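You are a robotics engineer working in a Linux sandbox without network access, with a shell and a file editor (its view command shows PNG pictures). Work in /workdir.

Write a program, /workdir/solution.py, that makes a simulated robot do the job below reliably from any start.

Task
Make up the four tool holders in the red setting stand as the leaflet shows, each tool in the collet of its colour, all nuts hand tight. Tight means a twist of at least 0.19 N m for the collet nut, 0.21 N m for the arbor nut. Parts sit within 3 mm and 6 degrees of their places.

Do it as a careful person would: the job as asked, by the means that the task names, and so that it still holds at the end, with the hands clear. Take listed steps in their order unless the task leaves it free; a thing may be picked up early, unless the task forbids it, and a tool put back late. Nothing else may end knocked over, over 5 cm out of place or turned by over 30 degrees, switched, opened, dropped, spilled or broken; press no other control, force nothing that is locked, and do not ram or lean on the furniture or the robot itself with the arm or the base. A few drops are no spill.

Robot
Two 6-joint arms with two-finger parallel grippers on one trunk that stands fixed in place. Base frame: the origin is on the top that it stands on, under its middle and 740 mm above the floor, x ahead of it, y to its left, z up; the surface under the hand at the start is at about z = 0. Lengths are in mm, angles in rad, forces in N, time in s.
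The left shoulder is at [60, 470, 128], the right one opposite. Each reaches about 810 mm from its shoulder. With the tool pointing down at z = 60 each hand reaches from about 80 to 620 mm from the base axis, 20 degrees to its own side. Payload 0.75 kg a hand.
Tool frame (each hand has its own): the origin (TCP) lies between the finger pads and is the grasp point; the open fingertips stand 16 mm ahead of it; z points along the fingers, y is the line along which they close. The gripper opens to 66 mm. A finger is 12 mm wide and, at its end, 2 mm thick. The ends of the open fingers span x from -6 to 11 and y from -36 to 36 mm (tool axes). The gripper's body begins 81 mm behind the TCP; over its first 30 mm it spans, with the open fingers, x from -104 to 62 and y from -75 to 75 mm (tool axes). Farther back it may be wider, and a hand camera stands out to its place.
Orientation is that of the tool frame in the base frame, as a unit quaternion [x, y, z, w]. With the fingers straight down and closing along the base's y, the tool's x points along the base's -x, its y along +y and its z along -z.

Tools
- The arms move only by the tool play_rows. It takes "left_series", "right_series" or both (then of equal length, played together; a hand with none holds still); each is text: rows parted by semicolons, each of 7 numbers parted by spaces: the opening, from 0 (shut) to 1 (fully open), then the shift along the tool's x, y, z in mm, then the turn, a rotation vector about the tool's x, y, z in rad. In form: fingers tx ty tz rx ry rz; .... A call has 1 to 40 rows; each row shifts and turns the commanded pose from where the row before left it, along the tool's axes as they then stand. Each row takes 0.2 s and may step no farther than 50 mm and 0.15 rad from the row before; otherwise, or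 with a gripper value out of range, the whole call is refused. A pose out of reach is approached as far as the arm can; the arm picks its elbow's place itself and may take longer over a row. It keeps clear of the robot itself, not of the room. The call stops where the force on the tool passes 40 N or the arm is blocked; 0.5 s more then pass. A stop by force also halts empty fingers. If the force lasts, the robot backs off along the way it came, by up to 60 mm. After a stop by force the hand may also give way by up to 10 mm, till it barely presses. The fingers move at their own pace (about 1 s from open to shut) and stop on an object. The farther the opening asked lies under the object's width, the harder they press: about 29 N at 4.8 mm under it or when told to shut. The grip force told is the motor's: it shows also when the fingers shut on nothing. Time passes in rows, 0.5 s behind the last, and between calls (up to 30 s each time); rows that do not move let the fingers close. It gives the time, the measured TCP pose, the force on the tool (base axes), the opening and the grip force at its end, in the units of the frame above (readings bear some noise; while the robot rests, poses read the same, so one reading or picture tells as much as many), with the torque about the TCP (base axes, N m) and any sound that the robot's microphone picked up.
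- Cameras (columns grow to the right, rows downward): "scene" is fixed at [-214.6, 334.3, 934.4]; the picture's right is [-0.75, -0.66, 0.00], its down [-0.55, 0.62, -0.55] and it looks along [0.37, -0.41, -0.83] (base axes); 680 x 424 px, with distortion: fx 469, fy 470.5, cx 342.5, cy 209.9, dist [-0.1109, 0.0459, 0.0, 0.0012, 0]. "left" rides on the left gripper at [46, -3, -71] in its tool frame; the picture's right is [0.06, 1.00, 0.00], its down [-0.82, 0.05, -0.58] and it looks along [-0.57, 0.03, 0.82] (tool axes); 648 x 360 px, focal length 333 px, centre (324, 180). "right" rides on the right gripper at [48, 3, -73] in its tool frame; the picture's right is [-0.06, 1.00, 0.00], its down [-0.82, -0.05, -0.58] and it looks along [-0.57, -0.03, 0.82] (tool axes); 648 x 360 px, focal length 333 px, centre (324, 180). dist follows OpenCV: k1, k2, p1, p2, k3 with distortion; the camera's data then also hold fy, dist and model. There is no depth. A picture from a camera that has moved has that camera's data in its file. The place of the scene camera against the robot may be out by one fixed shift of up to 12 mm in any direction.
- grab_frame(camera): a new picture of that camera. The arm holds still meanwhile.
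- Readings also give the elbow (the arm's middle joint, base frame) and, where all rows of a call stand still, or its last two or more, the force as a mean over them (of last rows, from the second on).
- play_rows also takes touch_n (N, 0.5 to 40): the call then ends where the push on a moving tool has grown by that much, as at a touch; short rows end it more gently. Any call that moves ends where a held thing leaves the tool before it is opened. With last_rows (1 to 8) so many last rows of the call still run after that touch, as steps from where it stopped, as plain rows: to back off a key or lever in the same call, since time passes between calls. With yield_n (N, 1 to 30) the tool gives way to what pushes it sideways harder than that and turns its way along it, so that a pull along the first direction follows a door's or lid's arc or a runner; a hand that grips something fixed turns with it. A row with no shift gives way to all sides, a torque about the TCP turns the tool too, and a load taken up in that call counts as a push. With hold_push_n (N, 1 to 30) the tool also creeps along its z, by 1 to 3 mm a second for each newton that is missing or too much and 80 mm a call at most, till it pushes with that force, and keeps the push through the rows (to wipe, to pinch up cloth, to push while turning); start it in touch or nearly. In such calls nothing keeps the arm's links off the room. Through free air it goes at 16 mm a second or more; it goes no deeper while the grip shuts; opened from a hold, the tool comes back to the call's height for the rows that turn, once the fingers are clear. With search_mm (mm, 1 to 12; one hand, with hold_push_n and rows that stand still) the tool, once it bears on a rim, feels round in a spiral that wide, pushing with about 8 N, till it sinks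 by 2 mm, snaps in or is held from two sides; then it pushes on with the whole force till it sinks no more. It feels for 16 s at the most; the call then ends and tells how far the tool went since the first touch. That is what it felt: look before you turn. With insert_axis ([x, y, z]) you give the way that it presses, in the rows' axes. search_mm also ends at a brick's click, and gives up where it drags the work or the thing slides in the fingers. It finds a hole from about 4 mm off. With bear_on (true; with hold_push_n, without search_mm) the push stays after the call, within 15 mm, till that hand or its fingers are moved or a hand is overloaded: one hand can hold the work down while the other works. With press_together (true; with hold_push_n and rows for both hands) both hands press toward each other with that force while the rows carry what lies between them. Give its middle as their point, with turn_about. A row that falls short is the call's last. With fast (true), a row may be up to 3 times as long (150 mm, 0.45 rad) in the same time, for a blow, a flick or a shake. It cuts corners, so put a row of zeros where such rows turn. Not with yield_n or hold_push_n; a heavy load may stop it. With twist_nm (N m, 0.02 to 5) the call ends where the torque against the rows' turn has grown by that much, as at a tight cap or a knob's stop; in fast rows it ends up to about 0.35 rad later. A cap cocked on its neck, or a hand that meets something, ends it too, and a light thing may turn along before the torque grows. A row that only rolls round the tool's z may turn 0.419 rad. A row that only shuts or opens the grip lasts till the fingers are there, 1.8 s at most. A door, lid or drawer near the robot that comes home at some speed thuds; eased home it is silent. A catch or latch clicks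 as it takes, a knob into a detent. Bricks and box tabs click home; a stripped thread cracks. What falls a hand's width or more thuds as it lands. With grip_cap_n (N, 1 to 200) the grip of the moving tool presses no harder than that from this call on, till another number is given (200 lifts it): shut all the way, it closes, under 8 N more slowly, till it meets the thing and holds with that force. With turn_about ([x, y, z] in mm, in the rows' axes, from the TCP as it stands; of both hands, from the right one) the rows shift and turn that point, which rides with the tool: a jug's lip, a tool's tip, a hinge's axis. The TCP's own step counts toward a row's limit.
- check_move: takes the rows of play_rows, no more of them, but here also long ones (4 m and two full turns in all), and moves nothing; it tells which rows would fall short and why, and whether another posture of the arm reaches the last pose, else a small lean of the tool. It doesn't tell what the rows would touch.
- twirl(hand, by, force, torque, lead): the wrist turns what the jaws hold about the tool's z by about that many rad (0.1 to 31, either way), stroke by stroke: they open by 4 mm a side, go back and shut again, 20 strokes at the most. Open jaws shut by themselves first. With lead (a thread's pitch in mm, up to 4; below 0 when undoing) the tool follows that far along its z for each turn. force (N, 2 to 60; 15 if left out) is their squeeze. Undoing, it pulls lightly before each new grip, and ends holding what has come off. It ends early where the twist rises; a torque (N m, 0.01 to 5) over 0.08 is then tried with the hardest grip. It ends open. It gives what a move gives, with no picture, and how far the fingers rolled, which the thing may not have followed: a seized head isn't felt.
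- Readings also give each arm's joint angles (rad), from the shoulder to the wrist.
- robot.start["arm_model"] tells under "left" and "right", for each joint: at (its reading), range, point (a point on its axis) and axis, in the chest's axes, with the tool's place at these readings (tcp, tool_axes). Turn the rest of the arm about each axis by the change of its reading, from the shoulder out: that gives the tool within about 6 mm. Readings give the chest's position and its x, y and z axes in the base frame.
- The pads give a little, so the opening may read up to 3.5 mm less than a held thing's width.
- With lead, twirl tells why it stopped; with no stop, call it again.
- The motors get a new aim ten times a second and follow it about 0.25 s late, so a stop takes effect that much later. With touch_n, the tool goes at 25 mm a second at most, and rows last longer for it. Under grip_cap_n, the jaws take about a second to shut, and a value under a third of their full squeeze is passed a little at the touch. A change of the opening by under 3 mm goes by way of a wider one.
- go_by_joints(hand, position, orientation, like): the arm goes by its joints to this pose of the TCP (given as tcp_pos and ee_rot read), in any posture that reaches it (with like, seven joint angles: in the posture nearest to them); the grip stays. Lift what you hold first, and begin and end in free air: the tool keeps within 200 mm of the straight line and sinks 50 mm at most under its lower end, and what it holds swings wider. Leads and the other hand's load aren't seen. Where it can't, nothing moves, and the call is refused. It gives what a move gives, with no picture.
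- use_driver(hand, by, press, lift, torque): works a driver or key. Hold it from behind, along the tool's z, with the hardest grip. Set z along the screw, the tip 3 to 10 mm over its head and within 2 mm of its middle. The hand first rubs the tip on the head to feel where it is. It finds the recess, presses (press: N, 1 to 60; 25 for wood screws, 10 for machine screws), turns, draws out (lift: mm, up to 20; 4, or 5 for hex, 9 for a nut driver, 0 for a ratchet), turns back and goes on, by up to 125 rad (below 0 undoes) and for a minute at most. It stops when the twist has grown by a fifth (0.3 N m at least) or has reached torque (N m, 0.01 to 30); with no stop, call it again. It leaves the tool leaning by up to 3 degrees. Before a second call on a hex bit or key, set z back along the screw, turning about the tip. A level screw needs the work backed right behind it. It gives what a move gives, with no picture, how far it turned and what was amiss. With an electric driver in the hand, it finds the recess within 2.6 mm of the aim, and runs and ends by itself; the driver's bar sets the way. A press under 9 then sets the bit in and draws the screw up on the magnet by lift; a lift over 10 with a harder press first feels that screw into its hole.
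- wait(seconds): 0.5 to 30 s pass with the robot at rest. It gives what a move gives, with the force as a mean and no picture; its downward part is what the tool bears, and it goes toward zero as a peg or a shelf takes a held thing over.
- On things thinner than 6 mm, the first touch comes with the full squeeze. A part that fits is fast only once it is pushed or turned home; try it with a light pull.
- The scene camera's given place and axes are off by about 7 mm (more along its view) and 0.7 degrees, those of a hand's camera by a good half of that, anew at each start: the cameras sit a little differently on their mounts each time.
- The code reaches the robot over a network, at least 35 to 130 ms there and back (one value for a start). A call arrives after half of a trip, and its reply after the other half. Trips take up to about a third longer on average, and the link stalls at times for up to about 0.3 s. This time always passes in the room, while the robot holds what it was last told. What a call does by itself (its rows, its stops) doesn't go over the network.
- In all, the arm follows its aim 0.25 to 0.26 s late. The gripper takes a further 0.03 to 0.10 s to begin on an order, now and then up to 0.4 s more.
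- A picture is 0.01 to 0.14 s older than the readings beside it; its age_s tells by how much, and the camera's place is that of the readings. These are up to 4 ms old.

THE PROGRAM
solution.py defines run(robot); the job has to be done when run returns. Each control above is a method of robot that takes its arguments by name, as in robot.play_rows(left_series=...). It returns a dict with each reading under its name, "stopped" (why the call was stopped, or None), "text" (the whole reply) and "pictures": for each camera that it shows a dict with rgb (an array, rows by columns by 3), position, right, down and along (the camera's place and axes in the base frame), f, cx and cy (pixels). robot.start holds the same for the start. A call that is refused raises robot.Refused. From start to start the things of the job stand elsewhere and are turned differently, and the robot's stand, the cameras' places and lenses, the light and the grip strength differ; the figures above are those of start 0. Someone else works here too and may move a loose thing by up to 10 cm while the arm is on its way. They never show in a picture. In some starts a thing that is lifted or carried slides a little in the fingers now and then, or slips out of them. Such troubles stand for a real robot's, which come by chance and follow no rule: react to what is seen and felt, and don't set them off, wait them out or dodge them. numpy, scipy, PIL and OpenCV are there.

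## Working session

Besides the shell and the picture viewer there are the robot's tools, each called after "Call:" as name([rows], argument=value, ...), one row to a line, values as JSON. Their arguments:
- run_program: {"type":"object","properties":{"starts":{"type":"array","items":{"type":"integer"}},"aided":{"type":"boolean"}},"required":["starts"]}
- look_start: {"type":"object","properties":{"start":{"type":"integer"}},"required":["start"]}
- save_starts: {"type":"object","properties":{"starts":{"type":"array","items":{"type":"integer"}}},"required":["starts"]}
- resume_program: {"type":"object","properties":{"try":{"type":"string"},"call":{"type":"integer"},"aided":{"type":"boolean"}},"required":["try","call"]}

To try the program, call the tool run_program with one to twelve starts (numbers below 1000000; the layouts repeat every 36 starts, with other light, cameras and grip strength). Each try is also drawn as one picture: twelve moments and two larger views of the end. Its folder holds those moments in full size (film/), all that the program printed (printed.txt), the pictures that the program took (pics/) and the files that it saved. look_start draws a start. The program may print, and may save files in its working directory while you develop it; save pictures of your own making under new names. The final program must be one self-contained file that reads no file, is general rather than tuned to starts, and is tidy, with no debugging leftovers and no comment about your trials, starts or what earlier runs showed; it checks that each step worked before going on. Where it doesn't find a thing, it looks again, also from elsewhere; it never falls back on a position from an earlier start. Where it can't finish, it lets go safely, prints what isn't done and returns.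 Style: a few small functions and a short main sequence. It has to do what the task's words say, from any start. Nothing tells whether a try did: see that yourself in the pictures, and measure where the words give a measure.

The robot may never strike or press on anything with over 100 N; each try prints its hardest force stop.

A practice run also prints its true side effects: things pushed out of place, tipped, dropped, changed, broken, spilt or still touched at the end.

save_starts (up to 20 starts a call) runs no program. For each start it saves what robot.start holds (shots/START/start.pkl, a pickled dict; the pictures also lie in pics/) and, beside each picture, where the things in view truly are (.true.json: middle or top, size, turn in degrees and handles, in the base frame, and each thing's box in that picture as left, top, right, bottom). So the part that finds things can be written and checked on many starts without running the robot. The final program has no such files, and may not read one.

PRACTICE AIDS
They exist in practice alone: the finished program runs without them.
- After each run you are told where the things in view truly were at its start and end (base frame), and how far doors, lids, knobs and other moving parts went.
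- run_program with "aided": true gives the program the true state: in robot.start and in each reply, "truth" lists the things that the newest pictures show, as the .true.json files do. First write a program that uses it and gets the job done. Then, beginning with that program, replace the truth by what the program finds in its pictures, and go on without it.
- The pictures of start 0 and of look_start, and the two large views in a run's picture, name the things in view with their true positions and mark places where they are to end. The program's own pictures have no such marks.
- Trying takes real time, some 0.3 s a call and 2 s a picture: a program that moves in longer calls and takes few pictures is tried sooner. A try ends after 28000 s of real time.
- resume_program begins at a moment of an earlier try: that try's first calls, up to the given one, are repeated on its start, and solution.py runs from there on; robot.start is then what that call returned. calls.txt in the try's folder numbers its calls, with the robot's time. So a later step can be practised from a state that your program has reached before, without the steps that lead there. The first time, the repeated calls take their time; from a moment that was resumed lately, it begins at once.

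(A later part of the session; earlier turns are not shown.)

```bash
cd /workdir && cat src/d_arm.py src/f_cell.py
```

```text
# ---------------------------------------------------------------- arms

UPPER_ARM, FOREARM, HAND = np.array([59.55, 0, 300.0]), 300.0, 199.9
ELBOW_SET = np.arctan2(UPPER_ARM[X], UPPER_ARM[Z])
# The joints stay in these ranges, clear of their stops, a straight elbow and a straight wrist.
JOINT_LOW = np.array([-2.2, -1.6, 0.42, -2.9, 0.2, -2.95])
JOINT_HIGH = np.array([2.2, 1.17, 2.9, 2.9, 2.14, 2.95])
# By friction each joint trails its command by so much, and by a share of its sag on top.
FRICTION, LOAD_FRICTION = np.array([0.004, 0.002, 0.007, 0.002, 0.002, 0.004]), np.array([0, 0.62, 0.15, 0, 0, 0])
STIFFNESS = np.array([43.0, 265.0, 227.0, 40.0, 37.0, 20.0])   # N m for each rad
OPEN = 66.0


def link_poses(joints):
    """Poses of the forearm and of the tool in the shoulder's frame."""
    q = np.moveaxis(joints, -1, 0)
    forearm = spin(Z, q[0]) @ spin(Y, q[1]) @ shift(UPPER_ARM) @ spin(Y, q[2])
    return forearm, forearm @ shift(FOREARM * UP) @ spin(Z, q[3]) @ spin(Y, q[4]) @ spin(Z, q[5]) @ shift(HAND * UP)


def joints_for(tool):
    """Joints for tool poses in the shoulder's frame; NaN where the wrist is out of reach."""
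    wrist = place(tool) - HAND * tool[..., :3, Z]
    out, upper = length(wrist[..., :2]), length(UPPER_ARM)
    cosine = (length(wrist) ** 2 - upper ** 2 - FOREARM ** 2) / (2 * upper * FOREARM)
    bend = np.arccos(np.where((np.abs(cosine) < 1) & (out > 90), cosine, np.nan))
    waist = np.arctan2(wrist[..., Y], wrist[..., X])
    lean = np.arctan2(out, wrist[..., Z]) - np.arctan2(FOREARM * np.sin(bend), upper + FOREARM * np.cos(bend))
    m = spin(Y, -lean - bend) @ spin(Z, -waist) @ tool
    return np.stack([waist, lean - ELBOW_SET, bend + ELBOW_SET, np.arctan2(m[..., 1, 2], m[..., 0, 2]),
                     np.arccos(np.clip(m[..., 2, 2], -1, 1)), np.arctan2(m[..., 2, 1], -m[..., 2, 0])], -1)


def sag(joints):
    """How far gravity pulls the joints beyond their commands."""
    q = np.moveaxis(joints, -1, 0)
    upper, fore = np.sin(q[1] + ELBOW_SET), np.sin(q[1] + q[2])
    pitch = np.cos(q[1] + q[2]) * np.cos(q[3]) * np.sin(q[4]) + fore * np.cos(q[4])
    return np.stack([0 * fore, 0.010 * upper + 0.009 * fore + 0.003 * pitch, 0.012 * fore + 0.004 * pitch,
                     0 * fore, 0.006 * pitch, 0 * fore], -1)


def sag_by_load(joints, middle):
    """How far each newton of a load at a point of the tool's frame pulls the joints."""
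    nudged = joints[..., None, :] + 0.001 * np.eye(7, 6)
    height = carried(link_poses(nudged)[1], middle[None])[..., 0, Z]
    return (height[..., 6:] - height[..., :6]) / STIFFNESS


def straight(start, end, step=12.0):
    """Poses from one to another along a line, the first left out."""
    twist = to_twist(inverse(start) @ end)
    count = int(max(length(twist[3:]) / step, length(twist[:3]) / 0.148)) + 1
    return start @ from_twist(np.linspace(0, 1, count + 1)[1:, None] * twist)


class Arm:
    """One arm with its gripper and camera. Poses and joints are the true ones, as far as the calibration knows them."""

    def __init__(self, robot, side):
        self.robot, self.side = robot, side
        self.sign = 1 if side == "left" else -1
        self.built_shoulder = np.add(robot.start["arm_model"][side]["point"][1], robot.start["chest position"])
        self.read(robot.start)
        picture = robot.start["pictures"][side]
        camera = shift(picture["position"])
        camera[:3, :3] = Rotation.from_matrix(np.transpose([picture["right"], picture["down"], picture["along"]])).as_matrix()
        self.built_mount = inverse(self.told) @ camera
        self.lens = Lens(picture)
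        self.set_errors(np.zeros(15))
        self.opening = OPEN
        self.held, self.in_hand, self.grip = None, None, None
        self.mishaps = np.zeros((0, 6))
        self.forget_command()

    def set_errors(self, errors):
        """Takes the joints' offsets (6), the twist of the camera on its mount (6) and the shoulder's shift (3)."""
        self.errors, self.offsets = errors, errors[:6]
        self.mount = self.built_mount @ from_twist(errors[6:12])
        self.base = shift(self.built_shoulder + errors[12:])

    def read(self, reply):
        self.angles = reply[self.side + "_joint angles"]
        self.reading = np.delete(self.angles, 2) * [-self.sign, 1, 1, -self.sign, 1, -self.sign]
        self.told = shift(reply[self.side + "_tcp_pos"])
        self.told[:3, :3] = Rotation.from_quat(reply[self.side + "_ee_rot"]).as_matrix()
        self.gap, self.torque = reply[self.side + "_finger_gap"], np.array(reply[self.side + "_ft_torque"])
        return reply

    def sag(self, joints):
        if self.held is None:
            return sag(joints)
        return sag(joints) + WEIGHTS.get(self.held.name, 0.5) * sag_by_load(joints, self.held.at(self.in_hand).centre)

    def friction(self, joints):
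        return FRICTION + LOAD_FRICTION * np.abs(self.sag(joints))

    def take(self, thing, in_hand):
        """Notes what the hand holds from now on, if anything."""
        before = self.sag(self.reading)
        self.held, self.in_hand = thing, in_hand
        self.bias = self.bias + before - self.sag(self.reading)

    def forget_command(self):
        """After a stop or a push the robot's command is about the one that holds the arm where it is."""
        self.command_known, self.bias = False, -self.sag(self.reading)
        self.command = self.reading + self.bias

    def renew_command(self):
        """Gives the robot a known command that holds the arm where it is. This needs free air around the hand."""
        command = self.reading - self.sag(self.reading)
        goal = self.told @ inverse(link_poses(self.reading)[1]) @ link_poses(command)[1]
        with suppress(self.robot.Refused):
            self.read(self.robot.go_by_joints(hand=self.side, position=place(goal).tolist(), like=list(self.angles),
                                              orientation=Rotation.from_matrix(goal[:3, :3]).as_quat().tolist()))
            self.command, self.command_known, self.bias = command, True, -self.sag(self.reading)

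    def holds(self):
        """Whether the fingers are shut on something as wide as their grip expects."""
        return self.opening == 0 and self.grip.width - 5.5 < self.gap < self.grip.width + 3

    @property
    def load(self):
        """The held part, where it is now."""
        return self.held.at(self.tool @ self.in_hand)

    @property
    def joints(self):
        return self.reading + self.offsets

    @property
    def tool(self):
        return self.tool_at(self.joints)

    def tool_at(self, joints):
        return self.base @ link_poses(joints)[1]

    def solve(self, tool, margin=0.0):
        """Joints for tool poses; NaN where they cannot be reached with a margin."""
        joints = joints_for(inverse(self.base) @ tool)
        reading = joints - self.offsets
        return np.where(((reading > JOINT_LOW + margin) & (reading < JOINT_HIGH - margin)).all(-1)[..., None], joints, np.nan)

    def row(self, step=np.zeros(6)):
        return " ".join(f"{value:.5f}" for value in (self.opening / OPEN, *step[3:], *step[:3]))

    def rows(self, poses):
        return [self.row(step) for step in to_twist(inverse(poses[:-1]) @ poses[1:])]

    def commanded_poses(self, commands):
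        """Poses that lead through commanded joints in steps that are small enough for a row."""
        poses = [link_poses(self.command)[1]]
        for pose in link_poses(commands)[1]:
            poses.extend(straight(poses[-1], pose, 49.0))
        return np.array(poses)

    def allowed(self, poses):
        """Whether the robot finds the way through commanded poses in reach and clear of its own body."""
        rows = self.rows(poses[np.unique(np.linspace(0, len(poses) - 1, 41).astype(int))])
        try:
            return "every row is in reach" in self.robot.check_move(**{self.side + "_series": ";".join(rows)})["text"]
        except self.robot.Refused:
            return False

    def play(self, rows, **options):
        for first in range(0, len(rows), 40):
            try:
                reply = self.read(self.robot.play_rows(**{self.side + "_series": ";".join(rows[first:first + 40])}, **options))
            except self.robot.Refused as refusal:
                self.forget_command()
                raise Trouble("a move of the %s arm was refused" % self.side) from refusal
            if reply["stopped"]:
                break
        if reply["stopped"] or "hold_push_n" in options:
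            self.forget_command()
        return reply

    def commands_for(self, path):
        """Commands that take the arm through joints, leading each joint by its friction."""
        path = np.vstack([self.joints, path]) - self.offsets
        leads = [np.clip((self.command - self.reading - self.bias) / self.friction(self.reading), -1, 1)]
        for step in np.diff(path, axis=0):
            leads.append(np.where(np.abs(step) > 0.001, np.sign(step), leads[-1]))
        return (path + self.bias + self.sag(self.reading) - self.sag(path) + leads * self.friction(path))[1:], leads[-1]

    def follow(self, path, free=True):
        """Moves through joints and tells whether it got there. In free air the joints' pull is learned anew."""
        start, (commands, lead) = self.reading, self.commands_for(path)
        poses = self.commanded_poses(commands)
        if not self.allowed(poses) or self.play(self.rows(poses))["stopped"]:
            self.mishaps = np.vstack([self.mishaps, path[-1]])
            return False
        self.command = commands[-1]
        self.bias = self.bias + self.sag(start) - self.sag(self.reading)
        lag, friction = self.command - self.reading, self.friction(self.reading)
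        if free:
            moved = ((self.reading - start) * lead > 0.002) | (np.abs(self.reading - start) > 0.03)
            self.bias = np.clip(np.where(moved, (self.bias + lag - lead * friction) / 2, self.bias), lag - friction, lag + friction)
        return np.abs(lag).max() < 0.25

    def shunned(self, joints):
        """A cost for postures near those at which something went wrong."""
        return 8 * np.exp(-(length(joints[:, None] - self.mishaps) / 0.3) ** 2).sum(1)

    def look(self):
        picture = self.robot.grab_frame(camera=self.side)["pictures"][self.side]
        return View(self, np.ascontiguousarray(picture["rgb"]), self.reading, self.gap)

    def roll(self, angle, step=0.4, **options):
        """Turns the tool about its own axis. Tells whether it was stopped."""
        count = int(abs(angle) / step) + 1
        self.command = self.command + angle * np.eye(6)[5]
        return bool(self.play([self.row(np.r_[0, 0, angle / count, 0, 0, 0])] * count, **options)["stopped"])

    def set_opening(self, opening):
        self.opening = float(np.clip(opening, 0, OPEN))
        self.play([self.row()])

    def release(self, opening):
        """Opens the fingers, once the arm neither presses nor pulls."""
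        poses = self.commanded_poses((self.reading + self.bias)[None])
        self.command = self.reading + self.bias
        self.play(self.rows(poses))
        self.set_opening(opening)


# ---------------------------------------------------------------- the work cell

PARKED = np.array([0.0, -0.55, 1.45, 0.0, 1.75, 0.0])
TRUNK = disc(0, 0, 55, 900)


class Cell:
    """What is known of the table: the fixtures, the parts and the room that is not known to be free."""

    def __init__(self, robot):
        self.arms = [Arm(robot, "left"), Arm(robot, "right")]
        self.stations = {arm: view_stations(arm) for arm in self.arms}
        self.stand, self.board, self.sightings = None, None, []
        self.pots = [Thing("pot", POT, None) for _ in range(4)]
        self.rack_pots, self.sockets, self.slabs, self.things = [], [], [], []
        self.surveyed, self.last_seen, self.searches = False, {}, dict.fromkeys(KINDS, 0)
        self.vain_tries = []
        self.chance = np.random.default_rng(0)

    def set_stand(self, pose):
        self.stand = pose
        for number, pot in enumerate(self.pots):
            pot.pose = None if pose is None else pose @ shift([0, (1.5 - number) * POT_PITCH, 0])

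    def around(self, without=()):
        """All solids whose place is known."""
        solids = self.pots + self.rack_pots + self.sockets + self.things
        return [thing for thing in solids if thing.pose is not None and thing not in without]

    def column(self, point, without=()):
        """The upright solids that stand over or under a point."""
        return [thing for thing in self.around(without) if thing.axis[Z] > 0.95 and length((place(thing.pose) - point)[:2]) < 12]

    def berths(self, name):
        """Places at which a part may stand in or on something. A holder may also hang between two pots of the rack."""
        berths = [place(pot.pose) + (SEATED[name] + KEY_HEIGHT * (name in HOLDERS)) * UP for pot in self.pots]
        if name in HOLDERS:
            berths += [place(a.pose + b.pose) / 2 + RACK_POT.top * UP for a, b in combinations_with_replacement(self.rack_pots, 2)]
        return berths + [place(hole.pose) for hole in self.sockets if name in CUTTERS]

    def loose(self, names):
        return [thing for thing in self.things if thing.name in names and not thing.fitted and thing.pose is not None]

    def missing(self, name):
        return KINDS[name].count - sum(thing.name == name for thing in self.things)

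    def on_board(self, points):
        if self.board is None:
            return np.zeros(len(points), bool)
        return (np.abs(carried(inverse(self.board), points)[:, :2]) < BOARD_SIZE / 2).all(1)

    def support(self, point):
        return BOARD_TOP * self.on_board(point[None])[0]

    def forget(self, thing, point):
        """Notes that a part is no longer where it was, but likely near a point."""
        self.things.remove(thing)
        self.last_seen[thing.name], self.searches[thing.name] = point, 0

    def tries_at(self, thing):
        """How often it was tried in vain to take a part from where this one is."""
        return sum(length(point - thing.centre) < 25 for point in self.vain_tries)

    def unseen(self):
        """Points on top of the room that something unknown may take up."""
        points = grid(span(-100, 800, 4), span(-800, 800, 4), [170])
        if self.surveyed:
            points[:, Z] = max([40] + [kind.solid.top + 10 for kind in KINDS.values() if self.missing(kind.name)])
        else:
            points[points[:, X] > 450, Z] = 290
        return points

    def heights(self, without=(), cautious=False, floor=-np.inf):
        shoulders = [disc(*place(arm.base)[:2], radius, height) for arm in self.arms for radius, height in ((105, 90), (88, 170))]
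        points = [TRUNK, *shoulders, *self.slabs] + ([self.unseen()] if cautious else [])
        return Heights(np.vstack(points + [thing.skin() for thing in self.around(without)]), floor)

    def parked(self, arm):
        return np.abs(arm.joints - PARKED)[:3].max() < 0.25

    def park(self, arm):
        if not self.parked(arm):
            travel(arm, self.heights(cautious=True), np.r_[PARKED[:5], np.clip(arm.joints[5], -1.5, 1.5)])

    def move(self, arm, joints, pace=1.0):
        """Takes an arm to the joints, once the other one is parked."""
        self.park(self.arms[arm is self.arms[0]])
        travel(arm, self.heights(cautious=True), joints, pace)

    def look_from(self, arm, joints):
        self.move(arm, joints)
        return arm.look()


def view_stations(arm):
    """A spread of joints at which the arm's camera looks down on the table."""
    rng = np.random.default_rng(1)
    count = 30000
    eye = rng.uniform([0, -150, 240], [560, 750, 480], (count, 3)) * [1, arm.sign, 1]
    along = unit(np.c_[rng.normal(0, 0.5, (count, 2)), -np.ones(count)])
    joints = arm.solve(pointing(eye, along) @ spin(Z, rng.uniform(-np.pi, np.pi, count)) @ inverse(arm.mount))
    return joints[(np.abs(joints[:, 3]) < 1.3) & (np.abs(joints[:, 0]) < 1.7)][:2500]


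def coverage(arm, joints, points, border=25):
    """For each of the joints, which points the camera would show, and from how far."""
    seen = carried(inverse(arm.tool_at(joints) @ arm.mount), points)
    free = cv2.erode(arm.lens.between_fingers(arm.mount, arm.gap).astype(np.uint8), np.ones((border, border), np.uint8))
    return lookup(free, arm.lens.project(seen)) > 0, length(seen)


def free_stations(cell, arm):
    stations = cell.stations[arm]
    return stations[arm_clearance(arm, cell.heights(cautious=True), stations, OPEN) >= 25]


def effort(arm, joints):
    """Rough time that the arm needs to get to the joints."""
    return (np.abs(joints - arm.joints) * [2, 1.5, 1.5, 1.4, 1.4, 1.4]).max(-1)


def viewpoints(cell, arm, thing, elevation):
    """Joints from which an arm's camera shows a thing well, near to some elevation, and the cost of each."""
    reach, rise, bearing, roll = grid([130, 170, 230], np.radians([30, 45, 60, 80]), circle(16), circle(8)).T
    toward = -np.c_[np.cos(rise) * np.cos(bearing), np.cos(rise) * np.sin(bearing), np.sin(rise)]
    cameras = pointing(thing.centre - (reach + thing.solid.bound)[:, None] * toward, toward) @ spin(Z, roll) @ spin(X, -0.3)
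    joints = arm.solve(cameras @ inverse(arm.mount), 0.05)
    cost = reach / 40 + 4 * np.abs(rise - elevation) + 3 * np.abs(toward @ thing.axis) * (abs(thing.axis[Z]) < 0.7) + np.abs(joints[:, 3])
    reached = np.isfinite(cost)
    joints, cost, points = joints[reached], cost[reached], thing.skin()[::len(thing.solid.skin) // 40]
    if len(joints):
        heights = cell.heights([thing, *cell.column(place(thing.pose))])
        hidden = np.array([heights.hides(eye, points + 3 * UP) for eye in place(cameras[reached])])
        cost += 12 * np.mean(hidden | ~coverage(arm, joints, points)[0], axis=1) + arm.shunned(joints)
        cost += np.where(arm_clearance(arm, cell.heights(cautious=True), joints, OPEN) < 25, np.inf, 0)
    return joints[np.isfinite(cost)], cost[np.isfinite(cost)]


def look_at(cell, arms, thing, elevation, earlier=()):
    """A good view of a thing by the best placed of some arms, from another side than the earlier views."""
    options = []
    for arm in arms:
        joints, cost = viewpoints(cell, arm, thing, elevation)
        bearings = unit(place(arm.tool_at(joints) @ arm.mount) - thing.centre)
        cost += 1.5 * length(joints - arm.joints) + sum(20 * np.maximum(bearings @ unit(view.eye - thing.centre) - 0.6, 0) for view in earlier)
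        options += [(cost.min(), arm, joints[cost.argmin()])] if len(cost) else []
    if not options:
        raise Trouble("no camera can get to the %s" % thing.name)
    _, arm, joints = min(options, key=lambda option: option[0])
    arm.opening = OPEN
    return cell.look_from(arm, joints)


# ---------------------------------------------------------------- calibration on the stand

def guess_stand(view):
    """The pose of the stand that best explains the red in a view, and how well it does (0 to 1)."""
    red = view.mask("red")
    solid = np.minimum.reduce([cv2.blur(view.plan(red * view.free, height), (19, 19)) for height in (35, 55, 80)])
    options = grid(span(150, 450, 4), span(-350, 350, 4), np.radians(span(-24, 24, 3)))
    pots = options[:, None, :2] + POT_PITCH * np.arange(-1.5, 2)[:, None] * np.c_[-np.sin(options[:, 2]), np.cos(options[:, 2])][:, None]
    values = solid[plan_cells(pots)]
    score = (values.mean(1) + values.min(1)) / 2
    x, y, yaw = options[score.argmax()]
    return shift([x, y, 0]) @ spin(Z, yaw), score.max()


def aligned_to_red(view, stand, pots, most=70):
    """The stand's pose, swung about the camera till its outline covers the red in the picture."""
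    expected = np.zeros((HEIGHT + 2 * most, WIDTH + 2 * most), np.float32)
    for pot in pots:
        cv2.fillConvexPoly(expected, cv2.convexHull((view.project(pot.skin()[::7]) + most).astype(np.int32)), 1)
    match = cv2.matchTemplate(expected, (2 * view.mask("red") - 1) * view.free, cv2.TM_CCORR)
    down, right = (most - np.array(np.unravel_index(match.argmax(), match.shape))) / view.arm.lens.focal
    return view.pose @ spin(Y, right) @ spin(X, -down) @ inverse(view.pose) @ stand


def sight_stand(cell, view, guess):
    """Measures the stand from the camera and, if that worked, corrects the calibration with it."""
    pots = [pot.at(guess @ inverse(cell.stand) @ pot.pose) for pot in cell.pots]
    start = aligned_to_red(view, guess, pots)
    pots = [pot.at(start @ inverse(guess) @ pot.pose) for pot in pots]
    pose, information, share = fit_edges([view], pots, [], start, doubt_of(0.08, 25), (14, 9, 6, 4, 2.5, 2))
    if share < 0.45:
        return False
    cell.sightings.append((view.arm, view.reading, inverse(view.pose) @ pose, np.linalg.inv(information + 1e-4 * np.eye(6))))
    adjust_calibration(cell)
    return True


def adjust_calibration(cell):
    """Fits both arms' errors and the stand's place to all sightings."""
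    usual = np.tile(np.r_[[0.035] * 6, [0.007] * 3, [6.0] * 3, [1.0] * 3], 2)
    groups = []
    for arm in cell.arms:
        own = [sighting[1:] for sighting in cell.sightings if sighting[0] is arm]
        if own:
            readings, seen, doubts = map(np.array, zip(*own))
            ahead = arm.tool_at(readings + arm.offsets) @ arm.mount @ seen
            nudges = [to_twist(inverse(ahead) @ arm.tool_at(readings + arm.offsets + nudge) @ arm.mount @ seen) for nudge in 0.0007 * np.eye(6)]
            doubts = doubts + np.einsum("kni,knj->nij", nudges, nudges) + doubt_of(0.0005, 0.15)
            groups.append((arm, readings, inverse(seen), np.linalg.inv(np.linalg.cholesky(doubts))))

    def misfit(values):
        for number, arm in enumerate(cell.arms):
            arm.set_errors(values[15 * number:15 * number + 15])
        cell.set_stand(shift([*values[30:32], 0]) @ spin(Z, values[32]))
        misses = [values[:30] / usual]
        for arm, readings, unseen, whiten in groups:
            twists = to_twist(unseen @ inverse(arm.tool_at(readings + arm.offsets) @ arm.mount) @ cell.stand)
            miss = np.einsum("nij,nj->ni", whiten, twists)
            misses.append((miss / (1 + (miss ** 2).sum(1, keepdims=True) / 50) ** 0.35).ravel())
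        return np.concatenate(misses)

    start = np.r_[cell.arms[0].errors, cell.arms[1].errors, place(cell.stand)[:2], np.arctan2(cell.stand[1, 0], cell.stand[0, 0])]
    misfit(least_squares(misfit, start, x_scale=np.r_[usual, 20, 20, 0.05], max_nfev=40, ftol=1e-5).x)


def first_sight(cell, arm):
    """Finds the stand with an arm that is not calibrated yet."""
    stations, guess, known = free_stations(cell, arm), cell.stand, cell.stand
    for _ in range(10):
        if guess is None:
            wanted = grid([230, 300, 370], span(-330, 330, 30), [50])
        else:
            wanted = carried(guess, grid([-50, 50], span(-180, 180, 30), [15, 85]))
        shown, distance = coverage(arm, stations, wanted)
        steep = place(arm.tool_at(stations) @ arm.mount)[:, 2:] / distance
        best = np.argmax((shown * steep).mean(1) - distance.mean(1) / 1000 - effort(arm, stations) / 100)
        view = cell.look_from(arm, stations[best])
        stations = stations[length(stations - stations[best]) > 0.6]
        arm.lens.balance([view])
        guess, score = guess_stand(view)
        cell.set_stand(guess if known is None else known)
        if score > 0.45 and sight_stand(cell, view, guess):
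            return view
        cell.set_stand(known)
        guess = guess if score > 0.3 and known is None else known
    raise Trouble("the %s camera does not find the stand" % arm.side)


def calibrate(cell, arm, count=10):
    """Looks at the stand from postures that differ as much as possible. Returns the views."""
    views = [first_sight(cell, arm)]
    stations, tried = free_stations(cell, arm), [arm.joints]
    while len(views) < count:
        if len(tried) > 2 * count:
            raise Trouble("the %s arm cannot be calibrated" % arm.side)
        shown, distance = coverage(arm, stations, np.vstack([pot.skin()[::300] for pot in cell.pots]))
        novelty = np.min([length((stations - joints) * [2, 1.5, 1.5, 1, 1.2, 0.5]) for joints in tried], axis=0)
        worth = np.minimum(novelty, 0.5 * len(views) + 0.3) * np.minimum(shown.mean(1), 0.8) ** 2 / distance.mean(1)
        tried.append(stations[np.argmax(worth / (1 + effort(arm, stations) / 15))])
        with suppress(Trouble):
            view = cell.look_from(arm, tried[-1])
            if sight_stand(cell, view, cell.stand):
                views.append(view)
    arm.lens.balance(views)
    return views


# ---------------------------------------------------------------- survey

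TABLE_MIDDLE, TABLE_REACH = np.array([340, -40]), np.array([380, 780])
TABLE_POINTS = grid(span(0, 700, 35), span(-780, 660, 35), [20])


def well_seen(arm, joints, points, farthest=520):
    """For each of the joints, which points the camera shows from near enough and from above."""
    shown, distance = coverage(arm, joints, points, 41)
    height = place(arm.tool_at(joints) @ arm.mount)[:, 2:] - points[:, Z]
    return shown & (distance < farthest) & (height > 0.62 * distance)


def sweep(cell, arm, points, worth, least, farthest=520):
    """Yields views of the points, the most rewarding first, while any promises more than the least worth."""
    arm.opening, stations = OPEN, cell.chance.permutation(free_stations(cell, arm))[:700]
    seen = well_seen(arm, stations, points, farthest)
    while True:
        heights, gains = cell.heights(), seen @ worth / (1 + effort(arm, stations) / 12)
        best = np.argsort(-gains)[:25]
        clear = [seen[k] & ~heights.hides(place(arm.tool_at(stations[k]) @ arm.mount), points) for k in best]
        choice = np.argmax([gains[k] * (c @ worth) / (seen[k] @ worth + 1e-9) for k, c in zip(best, clear)])
        if clear[choice] @ worth < least:
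            return
        worth[clear[choice]] *= 0.15
        seen[best[choice]] = False
        with suppress(Trouble):
            yield cell.look_from(arm, stations[best[choice]])
```

```bash
cd /workdir && cat src/e_room.py && cat dev/hooks.py dev/r9.py dev/r10.py && cat lg.sh summ.py
```

```text
# ---------------------------------------------------------------- free space and travel

def box(low, high, step=15):
    """Points on the faces of a box."""
    points = grid(*[span(a, b, step) for a, b in zip(low, high)])
    return points[((points == low) | (points == high)).any(1)]


HAND_POINTS = np.vstack([box((-24, -75, -100), (24, 75, -80), 17),      # rail
                         box((36, -18, -92), (62, 18, -68), 18),        # camera
                         box((-118, -27, -134), (-45, 27, -98), 19),    # bracket
                         [(45 * np.cos(a), 45 * np.sin(a), z) for a in circle(8) for z in (-140, -180, -220)]])
FINGER_POINTS = np.array([(x, y, z) for z in (16, 8, 0, -10, -22, -35, -48, -60, -72) for wide in [min(1, (16 - z) / 64)]
                          for x in span(-3 - 23 * wide, 9 + 17 * wide, 14) for y in span(0, 3 + 22 * wide, 14)])


def finger_points(opening):
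    finger = FINGER_POINTS + [0, opening / 2, 0]
    return np.vstack([finger, finger * [1, -1, 1]])


FOREARM_POINTS = np.array([(40 * np.cos(a), 40 * np.sin(a), z) for a in circle(6) for z in span(100, 300, 50)])


class Heights:
    """How high the table and all that stands on it rise, widened by several margins. None is kept from a given floor."""
    CELL, CORNER, SHAPE = 2.5, np.array([-300.0, -1000.0]), (500, 800)
    MARGINS = np.array([0, 2.5, 5, 10, 15, 25])

    def __init__(self, points, floor=-np.inf):
        top = np.zeros(self.SHAPE, np.float32)
        np.maximum.at(top, self.cells(points), points[:, Z].astype(np.float32))
        top = cv2.morphologyEx(top, cv2.MORPH_CLOSE, np.ones((3, 3), np.uint8))
        ground = np.minimum(top, floor)
        top[top <= floor] = -99
        layers = [top]
        for more in np.diff(self.MARGINS):
            size = 2 * int(more / self.CELL) + 1
            layers.append(cv2.dilate(layers[-1], cv2.getStructuringElement(cv2.MORPH_ELLIPSE, (size, size))) + np.float32(more))
        self.layers = np.maximum(np.dstack(layers), ground[..., None])

    def cells(self, points):
        index = np.clip(np.round((points[..., :2] - self.CORNER) / self.CELL), 0, np.array(self.SHAPE) - 1).astype(int)
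        return index[..., 0], index[..., 1]

    def top(self, points):
        return self.layers[(*self.cells(points), 0)]

    def clearance(self, points):
        """The widest margin that each set of points keeps; below zero where it touches."""
        kept = (points[..., 2:] > self.layers[self.cells(points)]).all(-2).sum(-1)
        return np.r_[-2.5, self.MARGINS][kept]

    def hides(self, eye, points):
        """Whether something stands between the eye and each point."""
        line = points[..., None, :] + np.linspace(0.04, 0.8, 20)[:, None] * (eye - points)[..., None, :]
        return (line[..., Z] < self.top(line)).any(-1)


def disc(x, y, radius, height):
    points = grid(span(-radius, radius, 4), span(-radius, radius, 4), [height])
    return points[length(points[:, :2]) <= radius] + [x, y, 0]


def body_points(arm, joints):
    forearm, tool = link_poses(joints)
    return np.concatenate([carried(arm.base @ tool, HAND_POINTS), carried(arm.base @ forearm, FOREARM_POINTS)], 1)


def arm_clearance(arm, heights, joints, opening, load=np.zeros((0, 3))):
    """Clearance of the forearm, the hand and the points of a load (in the tool's frame) at each of the joints."""
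    ahead = np.vstack([finger_points(opening), load])
    return np.concatenate([np.minimum(heights.clearance(body_points(arm, part)), heights.clearance(carried(arm.tool_at(part), ahead)))
                           for part in np.array_split(joints, len(joints) // 200 + 1)])


def foot_gap(arm, joints):
    """How far the commanded hand stays out of the zone that the robot keeps free around the arm's own foot."""
    points = carried(link_poses(joints - arm.offsets - sag(joints))[1], grid([0], [-41, 41], [-66, -33]))
    return np.hypot(np.maximum(length(points[..., :2]) - 80, 0), np.maximum(points[..., Z] + 52, 0)).min(-1) - 56


def joint_line(corners, step=0.04):
    return np.vstack([corners[:1]] + [np.linspace(a, b, int(np.abs(b - a).max() / step) + 2)[1:] for a, b in zip(corners, corners[1:])])


def paced(path, pace):
    """The joints of a path that lie a row apart; a pace of 1 is the full speed."""
    poses = link_poses(path)[1]
    steps = to_twist(inverse(poses[:-1]) @ poses[1:])
    effort = np.r_[0, np.cumsum(np.maximum(length(steps[:, :3]) / 0.13, length(steps[:, 3:]) / 43) + 1e-9)]
    marks = np.linspace(0, effort[-1], int(effort[-1] / pace) + 2)[1:]
    return np.transpose([np.interp(marks, effort, column) for column in path.T])


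def raised(arm, joints, rise):
    """The same wrist, drawn up and in."""
    tool = arm.tool_at(joints)
    inward = unit((place(arm.base) - place(tool)) * [1, 1, 0])
    options = arm.solve(shift(rise * UP + np.arange(0, 200, 15)[:, None] * inward) @ tool)
    options = options[options[:, 2] > min(0.8, joints[2])]
    return options[0] if len(options) else joints


def ways(arm, goal):
    """Yields ways to the joints as lists of corners: first the direct ones, then some roundabout ones."""
    start, rng = arm.joints, np.random.default_rng(len(arm.mishaps))
    yield [start, goal]
    for rise in (40, 90, 160):
        first, last = raised(arm, start, rise), raised(arm, goal, rise)
        yield [start, first, last, goal]
        yield [start, first, raised(arm, (first + last) / 2, rise), last, goal]
        yield [start, first, *[np.r_[joints[0], -0.5, 1.5, joints[3:]] for joints in (first, last)], last, goal]
    for _ in range(40):
        first, last = (raised(arm, joints, rng.uniform(20, 160)) for joints in (start, goal))
        middle = first + rng.uniform() * (last - first) + rng.normal([0, -0.3, -0.2, 0, 0, 0], [0.3, 0.3, 0.3, 0.4, 0.4, 0.4])
        yield [start, first, np.clip(middle, JOINT_LOW + [0.1, 0.1, 0.35, 0.1, 0.1, 0.1], JOINT_HIGH - 0.1), last, goal]


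def routes(arm, heights, goal):
    """Yields paths to the joints that keep clear of everything: those with room to spare, then the tight ones."""
    load = np.zeros((0, 3)) if arm.held is None else carried(arm.in_hand, arm.held.solid.skin[::15])
    tight = []
    for corners in ways(arm, goal):
        path = joint_line(np.array(corners))
        kept = arm_clearance(arm, heights, path, max(arm.gap, arm.opening), load)
        tool = place(arm.tool_at(path))
        away = length(tool - tool[0]), length(tool - tool[-1])
        wanted = np.minimum(25, np.minimum(kept[0] + away[0] / 5, kept[-1] + away[1] / 5))
        shortfall = np.maximum(wanted - 5 - kept, 0).sum()
        if shortfall == 0:
            yield path
        elif not np.any((kept < 0) & (wanted > 15)):
            tight.append((shortfall + 30 * np.sum(kept < 0) + len(path) / 5, path))
    yield from (path for _, path in sorted(tight, key=lambda entry: entry[0])[:5])


def travel(arm, heights, goal, pace=1.0):
    if not arm.command_known:
        arm.renew_command()
    arm.bias = -arm.sag(arm.reading)
    for path in routes(arm, heights, goal):
        path = paced(path, pace)
        if arm.allowed(arm.commanded_poses(arm.commands_for(path)[0])):
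            if arm.follow(path):
                return
            raise Trouble("the %s arm was stopped on its way" % arm.side)
    arm.mishaps = np.vstack([arm.mishaps, goal])
    raise Trouble("there is no free way for the %s arm" % arm.side)


def glide(arm, goal, step=15.0, free=True):
    """Moves the tool along a line."""
    path = arm.solve(straight(arm.tool, goal, step))
    if np.isnan(path).any() or np.abs(np.diff(np.vstack([arm.joints, path]), axis=0)).max() > 0.8:
        arm.mishaps = np.vstack([arm.mishaps, arm.joints])
        raise Trouble("the %s arm cannot reach" % arm.side)
    if not arm.follow(path, free):
        raise Trouble("the %s hand was stopped" % arm.side)


def settle(arm, goal, tolerance=1.0, point=np.zeros(3), step=15.0):
    """Brings the tool to a pose in free air, correcting till a point of its frame is in place.

    Height counts half. Returns how far off the point stays.
    """
    misses = []
    for _ in range(8):
        glide(arm, goal, step)
        misses.append(carried(arm.tool, point[None])[0] - carried(goal, point[None])[0])
        blocked = len(misses) > 2 and length(misses[-1]) > 4 and length(np.ptp(misses[-3:], axis=0)) < 2
        if blocked or length(misses[-1] * [1, 1, 0.5]) < tolerance:
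            break
    dbg("settle", len(misses), misses[-1])
    return length(misses[-1] * [1, 1, 0.5])


def descend(arm):
    """Lowers the hand till it, or what it holds, rests on something."""
    for _ in range(30):
        height = arm.tool[Z, 3]
        glide(arm, shift(-12 * UP) @ arm.tool, 6, free=False)
        if arm.tool[Z, 3] > height - 4:
            return


# ---- development hooks
import pickle as _pk, time as _time, os as _os
np.set_printoptions(suppress=True, linewidth=200, precision=2)
_LOG=open('log.txt','w'); _T=[0.0]; _N=[0]; _CALLS=[0]; _TRUTH=[None]; _MOV=[]
_CK=[0]; _HL=open('held.txt','w'); _ARMS=[]
_init=Arm.__init__
def init(s,*a): _init(s,*a); _ARMS.append(s)
Arm.__init__=init
def dbg(*a):
    print('[%6.1f c%d p%d]'%(_T[0],_CALLS[0],_N[0]),*a,file=_LOG,flush=True)
class Spy:
    def __init__(s,robot): s._r=robot; s.start=robot.start; s.Refused=robot.Refused; _TRUTH[0]=robot.start.get('truth')
    def __getattr__(s,name):
        f=getattr(s._r,name)
        def call(**kw):
            r=f(**kw); _CALLS[0]+=1; _T[0]=r.get('t',_T[0])
            if r.get('truth'): _TRUTH[0]=r['truth']
            if name=='check_move':
                if "every row is in reach" not in r["text"] and _CK[0]!=int(_T[0]): _CK[0]=int(_T[0]); dbg("  CHECK",r['text'][:300].replace('\n',' '))
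                return r
            for arm in _ARMS:
                if arm.held is not None and name!='grab_frame' and _TRUTH[0]:
                    q=np.delete(r[arm.side+'_joint angles'],2)*[-arm.sign,1,1,-arm.sign,1,-arm.sign]; b=arm.held.at(arm.tool_at(q+arm.offsets)@arm.in_hand)
                    T=[t for t in _TRUTH[0] if tname(t)==b.name]; t=min(T,key=lambda t:length(t['centre']-b.centre)) if T else None
                    print('[%6.1f c%d]'%(_T[0],_CALLS[0]),name,b.name,b.centre.round(1),'%.1f'%np.degrees(np.arccos(b.axis[2])),'true',t and (t['centre'],t['tilt']),'gap',r[arm.side+'_finger_gap'],'F',r[arm.side+'_wrist_force'],file=_HL,flush=True)
            if name not in ('grab_frame','go_by_joints') and (name!='play_rows' or 'hold_push_n' in kw or r['stopped'] or 'out of reach' in r['text']):
                side=kw.get('hand') or ('left' if 'left_series' in kw else 'right')
                dbg('  CALL',name,[k for k in kw if 'series' not in k],'stopped',r['stopped'],'|',short(r,side))
            elif name=='play_rows' and ('ound' in r['text'] or 'heard' in r['text']): dbg('  SOUND',short(r,'left' if 'left_series' in kw else 'right'))
            return r
        return call
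def short(r,side):
    keep=[l for l in r['text'].split('\n') if not l.startswith(('left_','right_','chest','t:','stops so','stopped')) and 'joints allow' not in l]
    return ' '.join(keep)[:420]+' F%s T%s gap %s'%(r.get(side+'_wrist_force'),r.get(side+'_ft_torque'),r.get(side+'_finger_gap'))
_look=Arm.look
def look(s):
    v=_look(s); v.n=_N[0]; _N[0]+=1
    _os.makedirs('v',exist_ok=True); cv2.imwrite('v/%03d.png'%v.n,v.rgb[...,::-1])
    _pk.dump(dict(side=s.side,reading=v.reading,gap=v.gap,errors=s.errors,built_mount=s.built_mount,shoulder=s.built_shoulder,grey=s.lens.grey,truth=_TRUTH[0],t=_T[0],call=_CALLS[0],
                  held=None if s.held is None else (s.held.name,s.in_hand)),open('v/%03d.pkl'%v.n,'wb'))
    return v
Arm.look=look
_follow=Arm.follow
def follow(s,path,free=True,**kw):
    q0=s.reading; r=_follow(s,path,free,**kw)
    _MOV.append((s.side,q0,np.array(path)-s.offsets,s.command.copy(),s.reading,s.bias.copy(),free,None if s.held is None else (s.held.name,s.held.at(s.in_hand).centre))); return r
Arm.follow=follow
_fit=fit_edges
def save(name,obj): _pk.dump(obj,open(name+'.pkl','wb'))
class _P(_pk.Pickler):
    def persistent_id(s,o):
        if isinstance(o,type) and globals().get(o.__name__) is o: return ('g',o.__name__)
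        if isinstance(o,Spy): return ('r',)
        if isinstance(o,Solid):
            own=[k for k in KINDS if KINDS[k].solid is o]
            named=[k for k,v in globals().items() if v is o]
            return ('s',own[0]) if own else ('g',named[0]) if named else None
def checkpoint(cell,name):
    save('cal',([a.errors for a in cell.arms],cell.stand,[(s[0].side,)+s[1:] for s in cell.sightings],[a.lens.grey for a in cell.arms])); dbg([n for n in KINDS if cell.missing(n)])
    try: _P(open('ck_%s.pkl'%name,'wb')).dump((cell,_CALLS[0],_N[0],_T[0])); dbg('CHECKPOINT',name,'call',_CALLS[0])
    except Exception as e: dbg('no checkpoint',repr(e))
def restore(robot,path):
    class U(_pk.Unpickler):
        def persistent_load(s,p): return globals()[p[1]] if p[0]=='g' else robot if p[0]=='r' else KINDS[p[1]].solid
    cell,_CALLS[0],_N[0],_T[0]=U(open(path,'rb')).load(); return cell
def tr(*names):
    for t in _TRUTH[0] or []:
        if any(n in t['name'] for n in names): dbg('   TRUE',t['name'],t['centre'],'yaw',t['yaw'],'tilt',t['tilt'],t.get('foot_top_z'))

def guarded(f):
    def run(robot):
        import traceback
        try: f(Spy(robot))
        except Exception as e:
            dbg(traceback.format_exc()); print('EXC',repr(e)[:100])
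        save('mov',_MOV); dbg('END cpu %.0f rss %d'%(_time.process_time(),__import__('resource').getrusage(0).ru_maxrss//1024))
    return run
def trn(thing):
    T=[t for t in _TRUTH[0] or [] if tname(t)==thing.name]
    if T:
        t=min(T,key=lambda t:length(np.array(t['centre'])-thing.centre)); dbg('   TRUE',t['name'],t['centre'],'yaw',t['yaw'],'tilt',t['tilt'],t.get('foot_top_z'))

def tname(t): return {'collet chuck':'chuck','brush arbor':'arbor','spacer sleeve':'spacer','deburring brush':'brush','brush washer':'washer'}.get(t['name'],t['name'])
run=guarded(run)
_START=int(_os.getcwd().split('start')[-1]) if 'start' in _os.getcwd() else 0
_DROPS={20:['reamer'],21:['end mill'],22:['collet nut'],23:['spacer'],24:['brush'],26:['washer'],27:['arbor nut'],30:['collet nut','reamer'],31:['green collet','arbor nut']}.get(_START,[])
_rng=np.random.default_rng(_START)
_f2=Arm.follow
def follow2(s,path,free=True,**kw):
    if s.held is not None and s.held.name in _DROPS and len(path)>7 and free and length(np.diff(place(s.tool_at(np.array(path)[[0,-1]])),axis=0))[0]>100:
        _DROPS.remove(s.held.name); k=max(1,int(len(path)*_rng.uniform(0.05,0.9))); _f2(s,path[:k])
        dbg('INJECTED DROP',s.held.name,s.load.centre); s.set_opening(s.gap+14); s.set_opening(0); return False
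    return _f2(s,path,free,**kw)
Arm.follow=follow2
run=guarded(run)
#!/bin/sh
# lg.sh RUN START [grep-pattern]
sed -n '/CHECKPOINT/,$p' runs/$1_start$2/log.txt | sed 's/ (the readings are from after the stop)//; s/; the commanded pose is now the measured one//; s/  */ /g; s/\[ /[/g; s/ c[0-9]* p[0-9]*\]/]/' | grep -E "${3:-.}" | cut -c1-${4:-330}
import sys,glob,re,collections
Z={'collet chuck':77,'brush arbor':91,'yellow collet':135,'blue collet':135,'green collet':135,'drill':166,'reamer':168,'end mill':160,'collet nut':142,'spacer sleeve':126,'deburring brush':141,'brush washer':152,'arbor nut':164}
for d in sorted(glob.glob('runs/%s_start*'%sys.argv[1]),key=lambda d:int(d.split('start')[1])):
    L=open(d+'/log.txt').read().split('\n'); bad=[]; true=None; done=0; tr=collections.Counter(); tw=[]
    for l in L:
        if 'TRUE' in l: true=l
        if '] DONE' in l:
            done+=1
            m=true and re.search(r'TRUE (.*) \[(.*), (.*), (.*)\] yaw \S+ tilt (\d+)',true)
            if m and (min(int(m[5]),180-int(m[5]) if m[1] in('spacer sleeve','deburring brush','brush washer','arbor nut') else 999)>3 or abs(float(m[4])-Z[m[1]])>1.5): bad.append(m[0])
            elif m and int(m[5])>90: bad.append('flipped '+m[1])
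        if 'TROUBLE' in l: tr[l.split('TROUBLE ')[1]]+=1
        for k in ('INJECTED DROP','SEARCH','not in','felt in','Traceback','gone','left the tool'):
            if k in l: tr[k]+=1
        if '] tighten' in l: tw.append(max(map(float,l.split('[')[2].split(']')[0].split())))
    print(d[5:],'done',done,L[-2].split(']')[0][1:],L[-2].split('END')[-1][:30],'BAD' if bad else '',bad or '',dict(tr),'tw',tw)
```

```bash
cd /workdir && python summ.py 028; for s in 21 34 25; do echo == $s; grep -v CHECK runs/028_start$s/log.txt | grep -B2 "stopped on its way" | sed 's/ (the readings are from after the stop)//; s/; the commanded pose is now the measured one//; s/  */ /g' | cut -c1-330 | head -12; done
```

```text
028_start21 done 17 2016.5 c1931 p213  cpu 260 rss 387 BAD ['TRUE arbor nut [251.0, -397.0, 87.0] yaw -89.0 tilt 1'] {'SEARCH': 5, 'left the tool': 3, 'the right arm was stopped on its way': 4, 'felt in': 1, 'INJECTED DROP': 1} tw [0.55, 0.46, 0.5, 0.48]
028_start25 done 17 1754.1 c1763 p191  cpu 214 rss 848 BAD ['TRUE arbor nut [260.0, -443.0, 86.0] yaw -84.0 tilt 0'] {'SEARCH': 5, 'the chuck cannot be given as it is held': 1, 'in recover there is no place for the chuck': 1, 'the right arm was stopped on its way': 1, 'the drill has slipped out': 1, 'left the tool': 1, 'the drill was not where it had been': 1} tw [0.48, 0.39, 0.47, 0.56]
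028_start28 done 6 1798.0 c1798 p293  cpu 376 rss 395   {'SEARCH': 39, 'the blue collet has slipped out': 1, 'left the tool': 1, 'the right hand was stopped': 22, 'gone': 12} tw []
028_start29 done 17 1409.1 c1350 p143  cpu 158 rss 373   {'SEARCH': 1, 'the left hand was stopped': 1, 'felt in': 1} tw [0.45, 0.51, 0.59, 0.48]
028_start30 done 12 2039.7 c2327 p249  cpu 285 rss 391   {'SEARCH': 5, 'left the tool': 2, 'the left arm was stopped on its way': 1, 'gone': 1, 'the right arm was stopped on its way': 3, 'INJECTED DROP': 2} tw [0.54, 0.49]
028_start31 done 0  515.2 c624 p115  cpu 139 rss 379   {'SEARCH': 1, 'the arbor does not show from above': 24} tw []
028_start32 done 17 1580.5 c1516 p160  cpu 146 rss 400   {'felt in': 1} tw [0.46, 0.49, 0.6, 0.46]
028_start33 done 17 1452.0 c1454 p149  cpu 129 rss 380   {'the fingers missed the spacer': 1, 'SEARCH': 1} tw [0.46, 0.45, 0.6, 0.45]
028_start34 done 17 1561.8 c1546 p167  cpu 205 rss 379   {'SEARCH': 3, 'the chuck was not where it had been': 1, 'left the tool': 2, 'the right arm was stopped on its way': 2} tw [0.47, 0.49, 0.47, 0.56]
028_start35 done 17 1747.3 c1689 p166  cpu 184 rss 836   {'SEARCH': 1, 'the chuck cannot be given as it is held': 1, 'felt in': 5, 'not in': 1} tw [0.46, 0.43, 0.49, 0.42]
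== 21
[ 589.2 c466 p82] TRUE brush arbor [132.0, 0.0, 81.0] yaw 48.0 tilt 90 [59.0, 103.0]
[ 594.5 c469 p82] CALL play_rows [] stopped stopped in row 21 (right hand): the held thing left the tool | heard: thud F[2.3, 3.0, 0.1] T[-0.09, -0.02, 0.0] gap 0.0
[ 594.5 c469 p82] TROUBLE the right arm was stopped on its way
--
[1089.7 c975 p141] INJECTED DROP end mill [369.53 -88.42 216.89]
[1090.7 c976 p141] SOUND heard: thud F[-3.7, -4.1, -1.5] T[0.06, -0.03, -0.03] gap 24.4
[1091.9 c977 p141] TROUBLE the right arm was stopped on its way
--
[1141.1 c1028 p148] TRUE end mill [358.0, -42.0, 66.0] yaw -70.0 tilt 80 [51.0, 80.0]
[1143.6 c1031 p148] CALL play_rows [] stopped stopped in row 8 (right hand): the held thing left the tool | heard: thud F[0.8, 1.3, 1.9] T[-0.08, -0.01, -0.03] gap 0.1
[1143.6 c1031 p148] TROUBLE the right arm was stopped on its way
--
== 34
[ 578.7 c494 p81] TRUE blue collet [67.0, -347.0, 72.0] yaw -23.0 tilt 0 [55.0, 90.0]
[ 585.3 c497 p81] CALL play_rows [] stopped stopped in row 29 (right hand): the held thing left the tool | heard: thud F[-0.1, -1.8, -1.0] T[0.02, -0.06, 0.01] gap 0.1
[ 585.3 c497 p81] TROUBLE the right arm was stopped on its way
--
[ 833.6 c824 p117] TRUE collet nut [328.0, -129.0, 91.0] yaw -90.0 tilt 0 [80.0, 102.0]
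[ 836.0 c827 p117] CALL play_rows [] stopped stopped in row 8 (right hand): the held thing left the tool | F[-0.7, -1.1, -1.4] T[0.01, -0.02, 0.04] gap 0.0
[ 836.0 c827 p117] TROUBLE the right arm was stopped on its way
== 25
[ 729.7 c671 p100] TRUE brush arbor [201.0, 82.0, 78.0] yaw -17.0 tilt 90 [47.0, 110.0]
[ 731.6 c674 p100] CALL play_rows [] stopped stopped in row 5 (right hand): the force on the tool passed its limit at 40 N | F[-1.7, -8.4, -4.9] T[0.05, 0.0, 0.01] gap 42.3
[ 731.6 c674 p100] TROUBLE the right arm was stopped on its way
```

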